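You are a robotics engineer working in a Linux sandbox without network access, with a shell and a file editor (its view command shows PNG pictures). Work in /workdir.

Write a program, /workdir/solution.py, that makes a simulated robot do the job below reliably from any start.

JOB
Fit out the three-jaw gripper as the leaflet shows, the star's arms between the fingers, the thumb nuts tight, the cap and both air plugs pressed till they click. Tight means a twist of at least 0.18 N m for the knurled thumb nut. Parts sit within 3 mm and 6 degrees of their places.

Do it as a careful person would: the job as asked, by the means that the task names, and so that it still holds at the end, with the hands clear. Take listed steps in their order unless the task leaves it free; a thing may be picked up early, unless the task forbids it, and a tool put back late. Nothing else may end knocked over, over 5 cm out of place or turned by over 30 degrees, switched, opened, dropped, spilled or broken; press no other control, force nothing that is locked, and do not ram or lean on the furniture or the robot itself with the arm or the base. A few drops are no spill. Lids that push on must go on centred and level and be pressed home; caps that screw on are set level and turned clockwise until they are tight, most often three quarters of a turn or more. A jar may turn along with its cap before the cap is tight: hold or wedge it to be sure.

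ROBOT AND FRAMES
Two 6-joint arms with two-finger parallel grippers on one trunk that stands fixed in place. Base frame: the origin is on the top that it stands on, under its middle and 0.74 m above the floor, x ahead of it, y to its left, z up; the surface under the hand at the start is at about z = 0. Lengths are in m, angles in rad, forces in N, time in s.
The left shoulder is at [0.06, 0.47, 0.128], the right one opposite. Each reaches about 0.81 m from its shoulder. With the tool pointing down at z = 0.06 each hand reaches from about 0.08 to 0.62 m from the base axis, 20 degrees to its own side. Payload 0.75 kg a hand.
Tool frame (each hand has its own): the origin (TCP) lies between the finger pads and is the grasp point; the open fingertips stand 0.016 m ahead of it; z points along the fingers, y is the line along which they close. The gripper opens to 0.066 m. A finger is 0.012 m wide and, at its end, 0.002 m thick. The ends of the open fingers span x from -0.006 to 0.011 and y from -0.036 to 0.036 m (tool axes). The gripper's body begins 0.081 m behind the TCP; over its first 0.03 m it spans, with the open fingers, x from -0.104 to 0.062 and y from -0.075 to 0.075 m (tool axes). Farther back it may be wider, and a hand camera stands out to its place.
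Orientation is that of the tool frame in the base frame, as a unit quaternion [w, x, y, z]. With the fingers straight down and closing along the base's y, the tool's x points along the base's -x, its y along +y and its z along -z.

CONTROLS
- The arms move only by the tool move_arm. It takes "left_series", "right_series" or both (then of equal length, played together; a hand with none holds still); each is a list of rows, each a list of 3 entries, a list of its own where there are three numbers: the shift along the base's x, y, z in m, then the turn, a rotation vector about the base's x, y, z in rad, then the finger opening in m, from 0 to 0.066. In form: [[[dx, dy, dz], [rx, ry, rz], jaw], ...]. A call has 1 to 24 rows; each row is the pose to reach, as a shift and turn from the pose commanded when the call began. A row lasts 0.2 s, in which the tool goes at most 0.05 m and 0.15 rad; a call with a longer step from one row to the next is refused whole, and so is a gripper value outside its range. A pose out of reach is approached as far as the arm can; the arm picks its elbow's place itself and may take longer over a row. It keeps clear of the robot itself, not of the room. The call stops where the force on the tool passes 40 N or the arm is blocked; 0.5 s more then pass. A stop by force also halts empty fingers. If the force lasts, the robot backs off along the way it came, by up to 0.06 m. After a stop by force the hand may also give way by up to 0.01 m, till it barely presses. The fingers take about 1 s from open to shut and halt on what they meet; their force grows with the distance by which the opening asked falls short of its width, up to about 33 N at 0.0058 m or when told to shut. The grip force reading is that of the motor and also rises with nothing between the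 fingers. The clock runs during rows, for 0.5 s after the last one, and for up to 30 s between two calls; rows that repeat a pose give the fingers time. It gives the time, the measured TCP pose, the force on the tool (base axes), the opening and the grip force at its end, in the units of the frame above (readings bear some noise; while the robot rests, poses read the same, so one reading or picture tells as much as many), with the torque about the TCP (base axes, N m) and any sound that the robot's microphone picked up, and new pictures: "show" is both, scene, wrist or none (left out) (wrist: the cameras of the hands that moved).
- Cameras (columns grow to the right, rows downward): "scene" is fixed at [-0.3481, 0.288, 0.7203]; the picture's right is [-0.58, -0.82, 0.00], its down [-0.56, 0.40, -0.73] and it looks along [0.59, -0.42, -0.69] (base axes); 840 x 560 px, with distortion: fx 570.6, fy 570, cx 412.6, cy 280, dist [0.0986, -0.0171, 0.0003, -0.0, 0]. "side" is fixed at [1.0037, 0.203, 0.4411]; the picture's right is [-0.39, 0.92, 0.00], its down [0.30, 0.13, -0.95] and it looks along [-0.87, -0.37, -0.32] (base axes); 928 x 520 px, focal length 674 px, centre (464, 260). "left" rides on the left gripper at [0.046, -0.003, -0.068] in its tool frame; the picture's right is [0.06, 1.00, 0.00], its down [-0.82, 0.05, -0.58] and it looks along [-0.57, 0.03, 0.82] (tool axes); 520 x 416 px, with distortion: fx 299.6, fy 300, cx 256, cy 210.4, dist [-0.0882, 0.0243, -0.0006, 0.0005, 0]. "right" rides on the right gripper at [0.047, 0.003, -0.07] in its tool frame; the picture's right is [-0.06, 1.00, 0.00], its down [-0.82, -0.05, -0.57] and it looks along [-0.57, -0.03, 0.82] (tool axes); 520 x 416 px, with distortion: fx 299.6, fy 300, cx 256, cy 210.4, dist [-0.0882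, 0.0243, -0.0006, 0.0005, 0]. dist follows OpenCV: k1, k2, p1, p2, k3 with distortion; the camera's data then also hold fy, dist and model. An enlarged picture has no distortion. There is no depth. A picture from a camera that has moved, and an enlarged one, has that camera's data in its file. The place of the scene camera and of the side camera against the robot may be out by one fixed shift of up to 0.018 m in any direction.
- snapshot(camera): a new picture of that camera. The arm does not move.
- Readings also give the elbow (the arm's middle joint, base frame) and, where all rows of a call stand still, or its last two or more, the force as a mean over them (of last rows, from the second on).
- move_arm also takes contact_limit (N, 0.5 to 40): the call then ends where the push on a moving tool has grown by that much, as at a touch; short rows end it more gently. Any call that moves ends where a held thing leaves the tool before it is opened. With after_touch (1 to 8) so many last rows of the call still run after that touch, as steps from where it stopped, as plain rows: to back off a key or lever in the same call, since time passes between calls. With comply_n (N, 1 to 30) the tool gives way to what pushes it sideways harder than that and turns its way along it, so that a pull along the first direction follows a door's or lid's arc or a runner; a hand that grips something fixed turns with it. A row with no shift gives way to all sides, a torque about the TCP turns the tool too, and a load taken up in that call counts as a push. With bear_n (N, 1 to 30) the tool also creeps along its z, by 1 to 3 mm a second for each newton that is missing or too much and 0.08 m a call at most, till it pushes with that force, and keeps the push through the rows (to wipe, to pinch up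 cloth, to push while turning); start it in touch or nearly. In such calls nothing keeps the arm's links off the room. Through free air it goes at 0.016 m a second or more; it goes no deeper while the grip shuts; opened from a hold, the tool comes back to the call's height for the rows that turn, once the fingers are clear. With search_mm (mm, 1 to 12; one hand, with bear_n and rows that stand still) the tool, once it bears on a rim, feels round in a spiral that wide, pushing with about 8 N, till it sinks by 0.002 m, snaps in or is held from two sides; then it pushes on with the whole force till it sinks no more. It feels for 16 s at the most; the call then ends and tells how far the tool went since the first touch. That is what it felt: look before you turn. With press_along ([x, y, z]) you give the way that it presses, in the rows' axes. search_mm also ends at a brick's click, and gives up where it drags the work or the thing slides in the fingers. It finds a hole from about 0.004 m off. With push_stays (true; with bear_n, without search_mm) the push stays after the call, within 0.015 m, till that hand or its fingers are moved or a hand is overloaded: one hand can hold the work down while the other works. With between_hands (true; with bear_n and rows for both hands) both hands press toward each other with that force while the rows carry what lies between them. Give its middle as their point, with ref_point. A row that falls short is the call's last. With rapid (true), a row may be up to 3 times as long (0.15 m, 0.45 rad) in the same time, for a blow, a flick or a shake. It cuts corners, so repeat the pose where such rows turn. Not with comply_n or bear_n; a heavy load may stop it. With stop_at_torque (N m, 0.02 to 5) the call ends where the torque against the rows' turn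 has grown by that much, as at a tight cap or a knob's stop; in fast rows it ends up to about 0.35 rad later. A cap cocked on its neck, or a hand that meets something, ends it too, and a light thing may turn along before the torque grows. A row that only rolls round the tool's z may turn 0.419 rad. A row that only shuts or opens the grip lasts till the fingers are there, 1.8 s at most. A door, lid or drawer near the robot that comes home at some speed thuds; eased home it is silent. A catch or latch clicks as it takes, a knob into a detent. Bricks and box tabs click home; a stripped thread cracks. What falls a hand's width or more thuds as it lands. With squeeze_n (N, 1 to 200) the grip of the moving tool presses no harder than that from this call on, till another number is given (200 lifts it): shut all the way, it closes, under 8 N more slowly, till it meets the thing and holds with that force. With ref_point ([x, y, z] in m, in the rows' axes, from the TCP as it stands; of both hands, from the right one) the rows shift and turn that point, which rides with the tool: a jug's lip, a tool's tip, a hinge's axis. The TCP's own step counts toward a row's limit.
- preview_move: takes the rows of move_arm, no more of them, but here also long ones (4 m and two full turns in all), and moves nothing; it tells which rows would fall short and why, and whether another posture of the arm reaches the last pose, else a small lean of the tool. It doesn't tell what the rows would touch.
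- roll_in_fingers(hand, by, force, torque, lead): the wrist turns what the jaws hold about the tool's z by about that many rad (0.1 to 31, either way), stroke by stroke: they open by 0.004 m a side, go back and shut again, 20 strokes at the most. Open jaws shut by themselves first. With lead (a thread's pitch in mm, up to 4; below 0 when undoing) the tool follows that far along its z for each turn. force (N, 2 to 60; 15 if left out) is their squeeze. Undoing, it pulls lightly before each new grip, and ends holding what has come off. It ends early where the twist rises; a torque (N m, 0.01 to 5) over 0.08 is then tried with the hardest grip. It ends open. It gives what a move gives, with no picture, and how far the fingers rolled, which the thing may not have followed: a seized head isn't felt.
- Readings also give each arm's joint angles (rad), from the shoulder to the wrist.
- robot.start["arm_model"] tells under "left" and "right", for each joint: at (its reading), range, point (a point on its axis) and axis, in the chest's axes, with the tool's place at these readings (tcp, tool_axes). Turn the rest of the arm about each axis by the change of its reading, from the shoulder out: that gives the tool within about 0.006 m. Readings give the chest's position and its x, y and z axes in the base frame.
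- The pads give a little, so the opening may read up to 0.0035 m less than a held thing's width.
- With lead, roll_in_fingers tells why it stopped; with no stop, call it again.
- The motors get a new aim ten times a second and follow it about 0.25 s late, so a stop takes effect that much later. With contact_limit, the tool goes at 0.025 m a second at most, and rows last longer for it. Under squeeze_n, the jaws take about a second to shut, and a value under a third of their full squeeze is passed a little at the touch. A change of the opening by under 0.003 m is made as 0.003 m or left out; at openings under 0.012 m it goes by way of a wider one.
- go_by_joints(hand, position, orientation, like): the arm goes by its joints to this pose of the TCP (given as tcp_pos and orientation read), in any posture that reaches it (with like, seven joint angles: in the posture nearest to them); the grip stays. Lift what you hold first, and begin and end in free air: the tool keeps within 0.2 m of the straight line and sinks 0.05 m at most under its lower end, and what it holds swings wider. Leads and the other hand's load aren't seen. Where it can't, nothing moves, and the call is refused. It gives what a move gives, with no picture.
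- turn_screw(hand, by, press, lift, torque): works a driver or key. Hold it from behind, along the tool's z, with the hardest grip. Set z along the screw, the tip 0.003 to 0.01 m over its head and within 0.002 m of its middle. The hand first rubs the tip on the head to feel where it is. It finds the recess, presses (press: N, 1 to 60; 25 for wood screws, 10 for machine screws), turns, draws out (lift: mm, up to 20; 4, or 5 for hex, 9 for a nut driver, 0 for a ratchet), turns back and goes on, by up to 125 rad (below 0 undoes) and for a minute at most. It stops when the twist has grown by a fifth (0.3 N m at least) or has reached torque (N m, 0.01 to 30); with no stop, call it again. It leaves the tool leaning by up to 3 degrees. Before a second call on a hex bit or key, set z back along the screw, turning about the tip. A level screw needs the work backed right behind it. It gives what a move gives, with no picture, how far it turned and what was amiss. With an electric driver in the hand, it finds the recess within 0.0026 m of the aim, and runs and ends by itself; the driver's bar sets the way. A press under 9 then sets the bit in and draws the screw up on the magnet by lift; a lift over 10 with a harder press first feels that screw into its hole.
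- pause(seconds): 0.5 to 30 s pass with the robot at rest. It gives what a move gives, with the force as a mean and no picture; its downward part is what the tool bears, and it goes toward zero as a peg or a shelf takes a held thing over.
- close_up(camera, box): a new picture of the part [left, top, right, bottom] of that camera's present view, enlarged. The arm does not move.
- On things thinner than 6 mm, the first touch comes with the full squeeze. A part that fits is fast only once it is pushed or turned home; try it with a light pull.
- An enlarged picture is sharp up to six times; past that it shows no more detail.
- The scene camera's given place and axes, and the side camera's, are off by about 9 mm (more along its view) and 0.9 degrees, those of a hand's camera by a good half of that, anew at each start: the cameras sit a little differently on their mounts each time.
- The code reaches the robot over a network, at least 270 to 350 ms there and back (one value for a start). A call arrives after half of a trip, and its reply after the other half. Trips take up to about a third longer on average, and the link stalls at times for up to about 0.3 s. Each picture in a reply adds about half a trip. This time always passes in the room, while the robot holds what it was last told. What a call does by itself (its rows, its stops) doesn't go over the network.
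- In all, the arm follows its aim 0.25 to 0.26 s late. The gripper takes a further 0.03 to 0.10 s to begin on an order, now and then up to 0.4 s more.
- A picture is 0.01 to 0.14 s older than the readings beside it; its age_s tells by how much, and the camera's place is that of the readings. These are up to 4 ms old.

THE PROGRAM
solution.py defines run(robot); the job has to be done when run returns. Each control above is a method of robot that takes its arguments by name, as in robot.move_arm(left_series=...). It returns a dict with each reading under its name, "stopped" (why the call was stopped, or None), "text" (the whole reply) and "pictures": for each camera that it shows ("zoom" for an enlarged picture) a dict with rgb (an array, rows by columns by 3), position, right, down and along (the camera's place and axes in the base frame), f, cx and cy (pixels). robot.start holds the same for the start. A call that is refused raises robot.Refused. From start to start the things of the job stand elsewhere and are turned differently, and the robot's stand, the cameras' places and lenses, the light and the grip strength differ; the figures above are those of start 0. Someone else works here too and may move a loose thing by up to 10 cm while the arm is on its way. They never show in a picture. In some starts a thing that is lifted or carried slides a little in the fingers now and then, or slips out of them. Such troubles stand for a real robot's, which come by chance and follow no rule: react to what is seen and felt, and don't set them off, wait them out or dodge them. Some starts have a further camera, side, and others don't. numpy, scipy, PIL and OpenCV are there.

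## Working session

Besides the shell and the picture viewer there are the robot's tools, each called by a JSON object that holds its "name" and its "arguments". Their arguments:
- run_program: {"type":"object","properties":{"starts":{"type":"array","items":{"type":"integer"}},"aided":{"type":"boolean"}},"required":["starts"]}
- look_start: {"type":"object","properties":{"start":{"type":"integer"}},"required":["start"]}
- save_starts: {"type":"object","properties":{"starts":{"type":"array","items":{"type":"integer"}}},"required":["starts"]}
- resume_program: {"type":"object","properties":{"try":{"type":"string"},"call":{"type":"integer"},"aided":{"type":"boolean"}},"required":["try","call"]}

Start 0 reads:
time: 0.0
left_tcp_pos: [0.2794, 0.0792, 0.2778]
left_orientation: [-0.003, 0.0, 1.0, 0.006]
left_contact_force: [-0.6, 0.2, 0.7]
left_wrist_torque: [-0.04, 0.0, -0.03]
left_finger_gap: 0.066
left_grasp_force: 0.0
left_joint angles: [1.059, 0.377, 0.0, 0.88, 0.0, 1.899, 1.059]
left_elbow: [0.141, 0.3251, 0.3849]
right_tcp_pos: [0.3167, -0.1581, 0.279]
right_orientation: [-0.004, -0.001, 1.0, -0.004]
right_contact_force: [-0.3, 0.8, 0.3]
right_wrist_torque: [0.03, 0.02, -0.02]
right_finger_gap: 0.066
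right_grasp_force: 0.2
right_joint angles: [0.881, 0.185, 0.0, 1.162, 0.002, 1.805, 0.878]
right_elbow: [0.132, -0.382, 0.412]
chest position: [-0.0001, -0.0001, 0.1281]
chest axes: [[1.0, 0.0, 0.0], [0.0, 1.0, 0.0], [0.0, 0.0, 1.0]]
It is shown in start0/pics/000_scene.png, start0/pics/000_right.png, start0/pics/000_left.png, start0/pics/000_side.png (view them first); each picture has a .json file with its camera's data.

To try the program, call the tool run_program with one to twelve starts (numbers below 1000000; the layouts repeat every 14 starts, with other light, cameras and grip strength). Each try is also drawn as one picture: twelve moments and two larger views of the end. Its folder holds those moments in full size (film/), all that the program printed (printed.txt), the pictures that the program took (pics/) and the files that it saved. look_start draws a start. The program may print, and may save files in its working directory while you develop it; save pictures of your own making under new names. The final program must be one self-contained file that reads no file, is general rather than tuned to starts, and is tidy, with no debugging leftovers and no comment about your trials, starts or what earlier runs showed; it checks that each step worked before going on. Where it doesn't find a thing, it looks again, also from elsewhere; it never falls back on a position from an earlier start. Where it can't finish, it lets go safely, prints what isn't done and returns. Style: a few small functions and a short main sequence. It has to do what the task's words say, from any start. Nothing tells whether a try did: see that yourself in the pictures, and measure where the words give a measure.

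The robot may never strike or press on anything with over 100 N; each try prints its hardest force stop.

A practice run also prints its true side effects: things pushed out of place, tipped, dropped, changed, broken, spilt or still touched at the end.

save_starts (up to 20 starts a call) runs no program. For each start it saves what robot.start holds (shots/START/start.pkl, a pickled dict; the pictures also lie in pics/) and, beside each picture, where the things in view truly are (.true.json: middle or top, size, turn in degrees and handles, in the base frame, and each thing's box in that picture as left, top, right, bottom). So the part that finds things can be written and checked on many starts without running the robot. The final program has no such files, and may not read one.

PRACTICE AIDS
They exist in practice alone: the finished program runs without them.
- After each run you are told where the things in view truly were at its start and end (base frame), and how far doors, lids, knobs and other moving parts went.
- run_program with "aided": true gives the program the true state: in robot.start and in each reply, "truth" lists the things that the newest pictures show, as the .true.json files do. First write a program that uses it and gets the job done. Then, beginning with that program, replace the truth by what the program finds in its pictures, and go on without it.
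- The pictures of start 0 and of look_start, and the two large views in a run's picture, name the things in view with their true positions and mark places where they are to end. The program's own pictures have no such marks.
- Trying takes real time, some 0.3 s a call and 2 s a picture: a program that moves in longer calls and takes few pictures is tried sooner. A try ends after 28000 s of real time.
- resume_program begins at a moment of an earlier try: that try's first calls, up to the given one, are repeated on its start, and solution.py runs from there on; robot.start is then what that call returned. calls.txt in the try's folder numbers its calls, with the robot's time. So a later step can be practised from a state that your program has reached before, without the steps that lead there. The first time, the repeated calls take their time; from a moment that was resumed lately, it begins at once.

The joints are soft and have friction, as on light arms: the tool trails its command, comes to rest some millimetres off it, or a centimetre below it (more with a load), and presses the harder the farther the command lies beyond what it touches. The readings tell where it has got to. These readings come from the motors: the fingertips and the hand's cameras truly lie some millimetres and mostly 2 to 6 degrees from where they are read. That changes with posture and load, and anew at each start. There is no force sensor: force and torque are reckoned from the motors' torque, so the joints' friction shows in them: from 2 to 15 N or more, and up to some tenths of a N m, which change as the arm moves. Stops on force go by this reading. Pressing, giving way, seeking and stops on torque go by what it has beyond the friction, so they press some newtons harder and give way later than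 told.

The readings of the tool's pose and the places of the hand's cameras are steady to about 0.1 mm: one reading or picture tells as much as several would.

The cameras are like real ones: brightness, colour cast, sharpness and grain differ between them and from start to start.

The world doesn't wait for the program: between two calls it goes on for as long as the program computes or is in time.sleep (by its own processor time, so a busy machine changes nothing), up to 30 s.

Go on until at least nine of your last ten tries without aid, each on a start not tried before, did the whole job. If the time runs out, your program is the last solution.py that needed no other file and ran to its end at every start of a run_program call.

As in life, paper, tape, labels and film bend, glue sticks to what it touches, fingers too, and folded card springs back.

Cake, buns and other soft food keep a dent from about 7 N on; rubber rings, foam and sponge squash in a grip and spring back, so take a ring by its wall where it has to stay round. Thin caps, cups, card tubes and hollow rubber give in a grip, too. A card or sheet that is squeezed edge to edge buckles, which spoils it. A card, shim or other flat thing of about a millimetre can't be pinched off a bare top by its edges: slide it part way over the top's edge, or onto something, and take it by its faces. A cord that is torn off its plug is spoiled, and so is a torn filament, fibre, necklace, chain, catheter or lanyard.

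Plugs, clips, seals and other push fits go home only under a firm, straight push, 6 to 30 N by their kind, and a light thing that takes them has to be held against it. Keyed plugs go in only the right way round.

```bash
cd /workdir; ls -laR . | head -60; for f in start0/pics/*.json; do echo $f; cat $f; echo; done; nproc; free -g; python3 -V; pip list 2>/dev/null
```

```text
.:
total 16
drwxr-xr-x  4 agent agent 4096 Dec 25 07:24 .
drwxr-xr-x 22 root  root  4096 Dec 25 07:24 ..
drwxr-xr-x  2 agent agent 4096 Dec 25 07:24 pics
drwxr-xr-x  3 agent agent 4096 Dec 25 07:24 start0

./pics:
total 8
drwxr-xr-x 2 agent agent 4096 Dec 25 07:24 .
drwxr-xr-x 4 agent agent 4096 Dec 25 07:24 ..

./start0:
total 12
drwxr-xr-x 3 agent agent 4096 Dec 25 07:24 .
drwxr-xr-x 4 agent agent 4096 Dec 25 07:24 ..
drwxr-xr-x 2 agent agent 4096 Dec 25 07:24 pics

./start0/pics:
total 1944
drwxr-xr-x 2 agent agent   4096 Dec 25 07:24 .
drwxr-xr-x 3 agent agent   4096 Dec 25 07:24 ..
-rw-r--r-- 1 agent agent    274 Jan  1  1970 000_left.json
-rw-r--r-- 1 agent agent 260627 Jan  1  1970 000_left.png
-rw-r--r-- 1 agent agent    280 Jan  1  1970 000_right.json
-rw-r--r-- 1 agent agent 330289 Jan  1  1970 000_right.png
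-rw-r--r-- 1 agent agent    273 Jan  1  1970 000_scene.json
-rw-r--r-- 1 agent agent 664605 Jan  1  1970 000_scene.png
-rw-r--r-- 1 agent agent    197 Jan  1  1970 000_side.json
-rw-r--r-- 1 agent agent 701129 Jan  1  1970 000_side.png
start0/pics/000_left.json
{"position": [0.2333, 0.0759, 0.3453], "right": [-0.0602, 0.9981, 0.0142], "down": [0.8208, 0.0414, 0.5698], "along": [0.5681, 0.046, -0.8217], "f": 299.6, "cx": 256.0, "cy": 210.4, "fy": 300.0, "dist": [-0.0882, 0.0243, -0.0006, 0.0005, 0], "model": "radial", "age_s": 0.1}
start0/pics/000_right.json
{"position": [0.2712, -0.1548, 0.3491], "right": [0.0572, 0.9983, -0.0065], "down": [0.8215, -0.0434, 0.5686], "along": [0.5674, -0.0378, -0.8226], "f": 299.6, "cx": 256.0, "cy": 210.4, "fy": 300.0, "dist": [-0.0882, 0.0243, -0.0006, 0.0005, 0], "model": "radial", "age_s": 0.105}
start0/pics/000_scene.json
{"position": [-0.3481, 0.288, 0.7203], "right": [-0.576, -0.8175, 0.0], "down": [-0.5624, 0.3962, -0.7258], "along": [0.5933, -0.418, -0.6879], "f": 570.6, "cx": 412.6, "cy": 280.0, "fy": 570.0, "dist": [0.0986, -0.0171, 0.0003, -0.0, 0], "model": "radial", "age_s": 0.106}
start0/pics/000_side.json
{"position": [1.0037, 0.203, 0.4411], "right": [-0.3936, 0.9193, 0.0], "down": [0.2983, 0.1277, -0.9459], "along": [-0.8696, -0.3723, -0.3245], "f": 674.5, "cx": 464.0, "cy": 260.0, "age_s": 0.095}
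2
               total        used        free      shared  buff/cache   available
Mem:               3           0           3           0           0           3
Swap:              0           0           0
Python 3.13.15
```

View /workdir/start0/pics/000_scene.png

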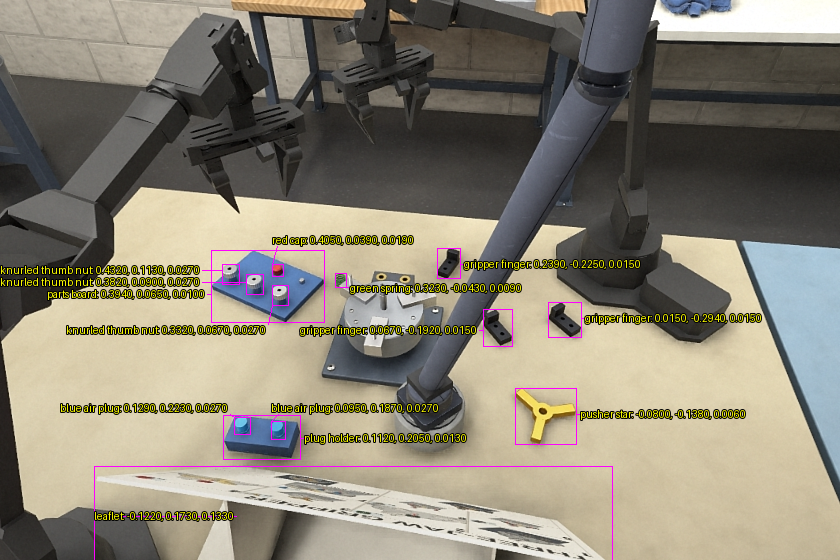

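View /workdir/start0/pics/000_right.png

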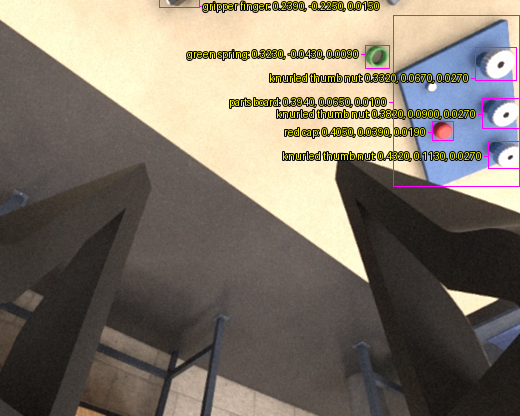

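View /workdir/start0/pics/000_left.png

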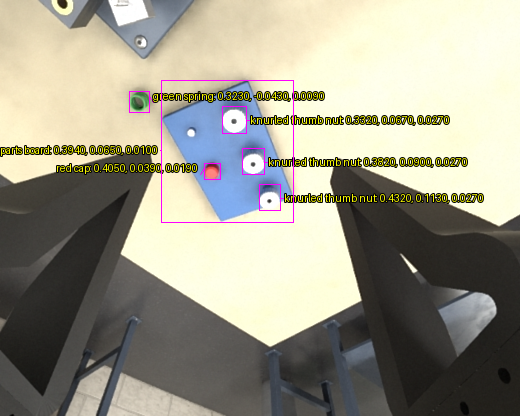

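View /workdir/start0/pics/000_side.png

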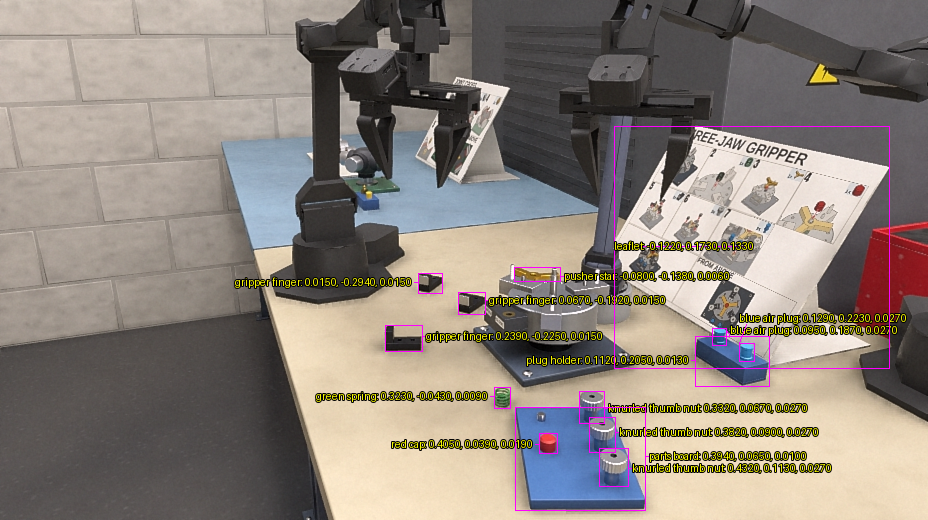

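{"name": "save_starts", "arguments": {"starts": [0,1,2,3,4,5,6,7,8,9,10,11,12,13]}}

```text
shots/0: start.pkl, pics/000_scene.true.json, pics/000_right.true.json, pics/000_left.true.json, pics/000_side.true.json
shots/1: start.pkl, pics/000_scene.true.json, pics/000_right.true.json, pics/000_left.true.json, pics/000_side.true.json
shots/2: start.pkl, pics/000_scene.true.json, pics/000_right.true.json, pics/000_left.true.json, pics/000_side.true.json
shots/3: start.pkl, pics/000_scene.true.json, pics/000_right.true.json, pics/000_left.true.json, pics/000_side.true.json
shots/4: start.pkl, pics/000_scene.true.json, pics/000_right.true.json, pics/000_left.true.json, pics/000_side.true.json
shots/5: start.pkl, pics/000_scene.true.json, pics/000_right.true.json, pics/000_left.true.json, pics/000_side.true.json
shots/6: start.pkl, pics/000_scene.true.json, pics/000_right.true.json, pics/000_left.true.json, pics/000_side.true.json
shots/7: start.pkl, pics/000_scene.true.json, pics/000_right.true.json, pics/000_left.true.json, pics/000_side.true.json
shots/8: start.pkl, pics/000_scene.true.json, pics/000_right.true.json, pics/000_left.true.json, pics/000_side.true.json
shots/9: start.pkl, pics/000_scene.true.json, pics/000_right.true.json, pics/000_left.true.json, pics/000_side.true.json
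shots/10: start.pkl, pics/000_scene.true.json, pics/000_right.true.json, pics/000_left.true.json, pics/000_side.true.json
shots/11: start.pkl, pics/000_scene.true.json, pics/000_right.true.json, pics/000_left.true.json, pics/000_side.true.json
shots/12: start.pkl, pics/000_scene.true.json, pics/000_right.true.json, pics/000_left.true.json, pics/000_side.true.json
shots/13: start.pkl, pics/000_scene.true.json, pics/000_right.true.json, pics/000_left.true.json, pics/000_side.true.json
```

```bash
cd /workdir; python3 -c "
import numpy, scipy, cv2, PIL; print(numpy.__version__, scipy.__version__, cv2.__version__, PIL.__version__)"; python3 -c "import matplotlib" ; python3 -c "import numba"; which gcc g++; ls -R shots | head -40
```

```text
2.3.5 1.16.1 4.12.0 12.3.0
shots:
0
1
10
11
12
13
2
3
4
5
6
7
8
9

shots/0:
pics
start.pkl

shots/0/pics:
000_left.json
000_left.png
000_left.true.json
000_right.json
000_right.png
000_right.true.json
000_scene.json
000_scene.png
000_scene.true.json
000_side.json
000_side.png
000_side.true.json

shots/1:
pics
start.pkl

shots/1/pics:
000_left.jsonTraceback (most recent call last):
  File "<string>", line 1, in <module>
    import matplotlib
ModuleNotFoundError: No module named 'matplotlib'
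Traceback (most recent call last):
  File "<string>", line 1, in <module>
    import numba
ModuleNotFoundError: No module named 'numba'
which: no gcc in (/usr/local/sbin:/usr/local/bin:/usr/sbin:/usr/bin:/sbin:/bin)
which: no g++ in (/usr/local/sbin:/usr/local/bin:/usr/sbin:/usr/bin:/sbin:/bin)
```

```bash
cd /workdir; cat shots/0/pics/000_scene.true.json; echo; cat shots/0/pics/000_side.true.json; echo; python3 -c "
import pickle
d=pickle.load(open('shots/0/start.pkl','rb'))
for k,v in d.items():
    if k=='pictures':
        for c,p in v.items(): print(c,{a:(b.shape if a=='rgb' else b) for a,b in p.items()})
    else: print(k,repr(v))
"
```

```text
{"time_s": 0.0, "things": [{"name": "green spring", "centre": [0.323, -0.043, 0.009], "size": [0.019, 0.019, 0.018], "yaw": 29.0, "tilt": 0, "foot_top_z": [0.0, 0.018], "box": [335, 273, 346, 287]}, {"name": "pusher star", "centre": [-0.08, -0.138, 0.006], "size": [0.088, 0.077, 0.012], "yaw": 93.0, "tilt": 0, "foot_top_z": [0.0, 0.012], "box": [515, 388, 576, 444]}, {"name": "gripper finger", "centre": [0.239, -0.225, 0.015], "size": [0.051, 0.022, 0.03], "yaw": 115.0, "tilt": 0, "foot_top_z": [0.0, 0.03], "box": [437, 248, 460, 278]}, {"name": "gripper finger", "centre": [0.067, -0.192, 0.015], "size": [0.051, 0.022, 0.03], "yaw": 172.0, "tilt": 0, "foot_top_z": [0.0, 0.03], "box": [483, 309, 512, 346]}, {"name": "gripper finger", "centre": [0.015, -0.294, 0.015], "size": [0.051, 0.022, 0.03], "yaw": 179.0, "tilt": 0, "foot_top_z": [0.0, 0.03], "box": [548, 302, 581, 337]}, {"name": "red cap", "centre": [0.405, 0.039, 0.019], "size": [0.018, 0.018, 0.014], "yaw": 114.0, "tilt": 0, "foot_top_z": [0.012, 0.026], "box": [272, 264, 283, 276]}, {"name": "knurled thumb nut", "centre": [0.332, 0.067, 0.027], "size": [0.026, 0.026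, 0.03], "yaw": 114.0, "tilt": 0, "foot_top_z": [0.012, 0.042], "box": [272, 285, 288, 305]}, {"name": "knurled thumb nut", "centre": [0.382, 0.09, 0.027], "size": [0.026, 0.026, 0.03], "yaw": 114.0, "tilt": 0, "foot_top_z": [0.012, 0.042], "box": [246, 274, 263, 294]}, {"name": "knurled thumb nut", "centre": [0.432, 0.113, 0.027], "size": [0.026, 0.026, 0.03], "yaw": 114.0, "tilt": 0, "foot_top_z": [0.012, 0.042], "box": [222, 264, 239, 284]}, {"name": "blue air plug", "centre": [0.095, 0.187, 0.027], "size": [0.016, 0.016, 0.034], "yaw": 136.0, "tilt": 0, "foot_top_z": [0.01, 0.044], "box": [271, 421, 285, 439]}, {"name": "blue air plug", "centre": [0.129, 0.223, 0.027], "size": [0.016, 0.016, 0.034], "yaw": 136.0, "tilt": 0, "foot_top_z": [0.01, 0.044], "box": [234, 417, 250, 434]}, {"name": "parts board", "centre": [0.394, 0.065, 0.01], "size": [0.164, 0.11, 0.02], "yaw": 24.0, "tilt": 0, "foot_top_z": [0.0, 0.02], "box": [211, 250, 324, 322]}, {"name": "plug holder", "centre": [0.112, 0.205, 0.013], "size": [0.09, 0.04, 0.026], "yaw": 46.0, "tilt": 0, "foot_top_z": [0.0, 0.026], "box": [223, 415, 300, 459]}, {"name": "leaflet", "centre": [-0.122, 0.173, 0.133], "size": [0.42, 0.193, 0.265], "yaw": 44.0, "tilt": 0, "foot_top_z": [0.0, 0.265], "box": [94, 466, 612, 570]}]}
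{"time_s": 0.0, "things": [{"name": "green spring", "centre": [0.323, -0.043, 0.009], "size": [0.019, 0.019, 0.018], "yaw": 29.0, "tilt": 0, "foot_top_z": [0.0, 0.018], "box": [494, 387, 510, 408]}, {"name": "pusher star", "centre": [-0.08, -0.138, 0.006], "size": [0.088, 0.077, 0.012], "yaw": 93.0, "tilt": 0, "foot_top_z": [0.0, 0.012], "box": [514, 267, 560, 281]}, {"name": "gripper finger", "centre": [0.239, -0.225, 0.015], "size": [0.051, 0.022, 0.03], "yaw": 115.0, "tilt": 0, "foot_top_z": [0.0, 0.03], "box": [385, 325, 422, 351]}, {"name": "gripper finger", "centre": [0.067, -0.192, 0.015], "size": [0.051, 0.022, 0.03], "yaw": 172.0, "tilt": 0, "foot_top_z": [0.0, 0.03], "box": [458, 292, 485, 314]}, {"name": "gripper finger", "centre": [0.015, -0.294, 0.015], "size": [0.051, 0.022, 0.03], "yaw": 179.0, "tilt": 0, "foot_top_z": [0.0, 0.03], "box": [418, 273, 442, 293]}, {"name": "red cap", "centre": [0.405, 0.039, 0.019], "size": [0.018, 0.018, 0.014], "yaw": 114.0, "tilt": 0, "foot_top_z": [0.012, 0.026], "box": [539, 433, 557, 453]}, {"name": "knurled thumb nut", "centre": [0.332, 0.067, 0.027], "size": [0.026, 0.026, 0.03], "yaw": 114.0, "tilt": 0, "foot_top_z": [0.012, 0.042], "box": [579, 391, 604, 423]}, {"name": "knurled thumb nut", "centre": [0.382, 0.09, 0.027], "size": [0.026, 0.026, 0.03], "yaw": 114.0, "tilt": 0, "foot_top_z": [0.012, 0.042], "box": [589, 417, 615, 452]}, {"name": "knurled thumb nut", "centre": [0.432, 0.113, 0.027], "size": [0.026, 0.026, 0.03], "yaw": 114.0, "tilt": 0, "foot_top_z": [0.012, 0.042], "box": [599, 448, 628, 486]}, {"name": "blue air plug", "centre": [0.095, 0.187, 0.027], "size": [0.016, 0.016, 0.034], "yaw": 136.0, "tilt": 0, "foot_top_z": [0.01, 0.044], "box": [712, 328, 726, 345]}, {"name": "blue air plug", "centre":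 [0.129, 0.223, 0.027], "size": [0.016, 0.016, 0.034], "yaw": 136.0, "tilt": 0, "foot_top_z": [0.01, 0.044], "box": [739, 343, 754, 361]}, {"name": "parts board", "centre": [0.394, 0.065, 0.01], "size": [0.164, 0.11, 0.02], "yaw": 24.0, "tilt": 0, "foot_top_z": [0.0, 0.02], "box": [515, 407, 645, 510]}, {"name": "plug holder", "centre": [0.112, 0.205, 0.013], "size": [0.09, 0.04, 0.026], "yaw": 46.0, "tilt": 0, "foot_top_z": [0.0, 0.026], "box": [695, 336, 769, 386]}, {"name": "leaflet", "centre": [-0.122, 0.173, 0.133], "size": [0.42, 0.193, 0.265], "yaw": 44.0, "tilt": 0, "foot_top_z": [0.0, 0.265], "box": [614, 126, 889, 368]}]}
stopped None
text 'time: 0.0\nleft_tcp_pos: [0.2794, 0.0792, 0.2778]\nleft_orientation: [-0.003, 0.0, 1.0, 0.006]\nleft_contact_force: [-0.6, 0.2, 0.7]\nleft_wrist_torque: [-0.04, 0.0, -0.03]\nleft_finger_gap: 0.066\nleft_grasp_force: 0.0\nleft_joint angles: [1.059, 0.377, 0.0, 0.88, 0.0, 1.899, 1.059]\nleft_elbow: [0.141, 0.3251, 0.3849]\nright_tcp_pos: [0.3167, -0.1581, 0.279]\nright_orientation: [-0.004, -0.001, 1.0, -0.004]\nright_contact_force: [-0.3, 0.8, 0.3]\nright_wrist_torque: [0.03, 0.02, -0.02]\nright_finger_gap: 0.066\nright_grasp_force: 0.2\nright_joint angles: [0.881, 0.185, 0.0, 1.162, 0.002, 1.805, 0.878]\nright_elbow: [0.132, -0.382, 0.412]\nchest position: [-0.0001, -0.0001, 0.1281]\nchest axes: [[1.0, 0.0, 0.0], [0.0, 1.0, 0.0], [0.0, 0.0, 1.0]]'
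time 0.0
left_tcp_pos [0.2794, 0.0792, 0.2778]
left_orientation [-0.003, 0.0, 1.0, 0.006]
left_contact_force [-0.6, 0.2, 0.7]
left_wrist_torque [-0.04, 0.0, -0.03]
left_finger_gap 0.066
left_grasp_force 0.0
left_joint angles [1.059, 0.377, 0.0, 0.88, 0.0, 1.899, 1.059]
left_elbow [0.141, 0.3251, 0.3849]
right_tcp_pos [0.3167, -0.1581, 0.279]
right_orientation [-0.004, -0.001, 1.0, -0.004]
right_contact_force [-0.3, 0.8, 0.3]
right_wrist_torque [0.03, 0.02, -0.02]
right_finger_gap 0.066
right_grasp_force 0.2
right_joint angles [0.881, 0.185, 0.0, 1.162, 0.002, 1.805, 0.878]
right_elbow [0.132, -0.382, 0.412]
chest position [-0.0001, -0.0001, 0.1281]
chest axes [[1.0, 0.0, 0.0], [0.0, 1.0, 0.0], [0.0, 0.0, 1.0]]
scene {'position': array([-0.3481,  0.288 ,  0.7203]), 'right': array([-0.576 , -0.8175,  0.    ]), 'down': array([-0.5624,  0.3962, -0.7258]), 'along': array([ 0.5933, -0.418 , -0.6879]), 'f': 570.6, 'cx': 412.6, 'cy': 280.0, 'fy': 570.0, 'dist': array([ 0.0986, -0.0171,  0.0003, -0.    ,  0.    ]), 'model': 'radial', 'age_s': 0.106, 'rgb': (560, 840, 3)}
right {'position': array([ 0.2712, -0.1548,  0.3491]), 'right': array([ 0.0572,  0.9983, -0.0065]), 'down': array([ 0.8215, -0.0434,  0.5686]), 'along': array([ 0.5674, -0.0378, -0.8226]), 'f': 299.6, 'cx': 256.0, 'cy': 210.4, 'fy': 300.0, 'dist': array([-0.0882,  0.0243, -0.0006,  0.0005,  0.    ]), 'model': 'radial', 'age_s': 0.105, 'rgb': (416, 520, 3)}
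left {'position': array([0.2333, 0.0759, 0.3453]), 'right': array([-0.0602,  0.9981,  0.0142]), 'down': array([0.8208, 0.0414, 0.5698]), 'along': array([ 0.5681,  0.046 , -0.8217]), 'f': 299.6, 'cx': 256.0, 'cy': 210.4, 'fy': 300.0, 'dist': array([-0.0882,  0.0243, -0.0006,  0.0005,  0.    ]), 'model': 'radial', 'age_s': 0.1, 'rgb': (416, 520, 3)}
side {'position': array([1.0037, 0.203 , 0.4411]), 'right': array([-0.3936,  0.9193,  0.    ]), 'down': array([ 0.2983,  0.1277, -0.9459]), 'along': array([-0.8696, -0.3723, -0.3245]), 'f': 674.5, 'cx': 464.0, 'cy': 260.0, 'age_s': 0.095, 'rgb': (520, 928, 3)}
arm_model {'left': {'at': [1.05907, 0.37786, 0.0, 0.87982, 0.00052, 1.89839, 1.05889], 'range': [[-3.05433, 3.05433], [-1.81514, 1.22173], [0.0, 0.0], [0.03491, 3.10669], [-3.05433, 3.05433], [-1.8326, 2.19911], [-3.05433, 3.05433]], 'point': [[0.06, 0.47, -0.048], [0.06, 0.47, 0.0], [0.06, 0.47, 0.0], [0.1413, 0.3252, 0.2569], [0.2345, 0.1593, 0.3185], [0.281, 0.0764, 0.3493], [0.2803, 0.0777, 0.2446]], 'axis': [[0.0, 0.0, -1.0], [0.8719, 0.4896, 0.0], [0.0, 0.0, 0.0], [0.8719, 0.4896, 0.0], [-0.4658, 0.8295, -0.308], [0.872, 0.4895, -0.0004], [0.0075, -0.0124, 0.9999]], 'slides': [False, False, False, False, False, False, False], 'tcp': [0.2796, 0.0789, 0.1496], 'tool_axes': [[-1.0, -0.0004, 0.0067], [-0.0004, 0.9999, 0.0124], [-0.0067, 0.0124, -0.9999]]}, 'right': {'at': [0.88069, 0.18448, 0.0, 1.16239, 0.00209, 1.80554, 0.8779], 'range': [[-3.05433, 3.05433], [-1.81514, 1.22173], [0.0, 0.0], [0.03491, 3.10669], [-3.05433, 3.05433], [-1.8326, 2.19911], [-3.05433, 3.05433]], 'point': [[0.06, -0.47, -0.048], [0.06, -0.47, 0.0], [0.06, -0.47, 0.0], [0.1323, -0.3824, 0.284], [0.2564, -0.232, 0.3284], [0.3185, -0.1568, 0.3506], [0.3176, -0.1576, 0.2459]], 'axis': [[0.0, 0.0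, 1.0], [-0.7712, 0.6366, 0.0], [0.0, 0.0, 0.0], [-0.7712, 0.6366, 0.0], [0.6207, 0.7519, 0.222], [-0.7715, 0.6363, 0.0021], [-0.0085, -0.007, -0.9999]], 'slides': [False, False, False, False, False, False, False], 'tcp': [0.3169, -0.1582, 0.1509], 'tool_axes': [[-1.0, -0.0025, 0.0077], [-0.0025, 1.0, -0.007], [-0.0077, -0.007, -0.9999]]}}
```

```bash
cd /workdir; mkdir -p tmp; python3 -c "
import cv2,numpy as np
ims=[cv2.imread(f'shots/{i}/pics/000_scene.png') for i in range(14)]
print([i.shape for i in ims])
for k in range(0,14,4):
    s=ims[k:k+4]
    while len(s)<4: s.append(np.zeros_like(ims[0]))
    cv2.imwrite(f'tmp/sc{k}.png',np.vstack([np.hstack(s[:2]),np.hstack(s[2:])]))
"
```

```text
[(560, 840, 3), (560, 840, 3), (560, 840, 3), (560, 840, 3), (560, 840, 3), (560, 840, 3), (560, 840, 3), (560, 840, 3), (560, 840, 3), (560, 840, 3), (560, 840, 3), (560, 840, 3), (560, 840, 3), (560, 840, 3)]
```

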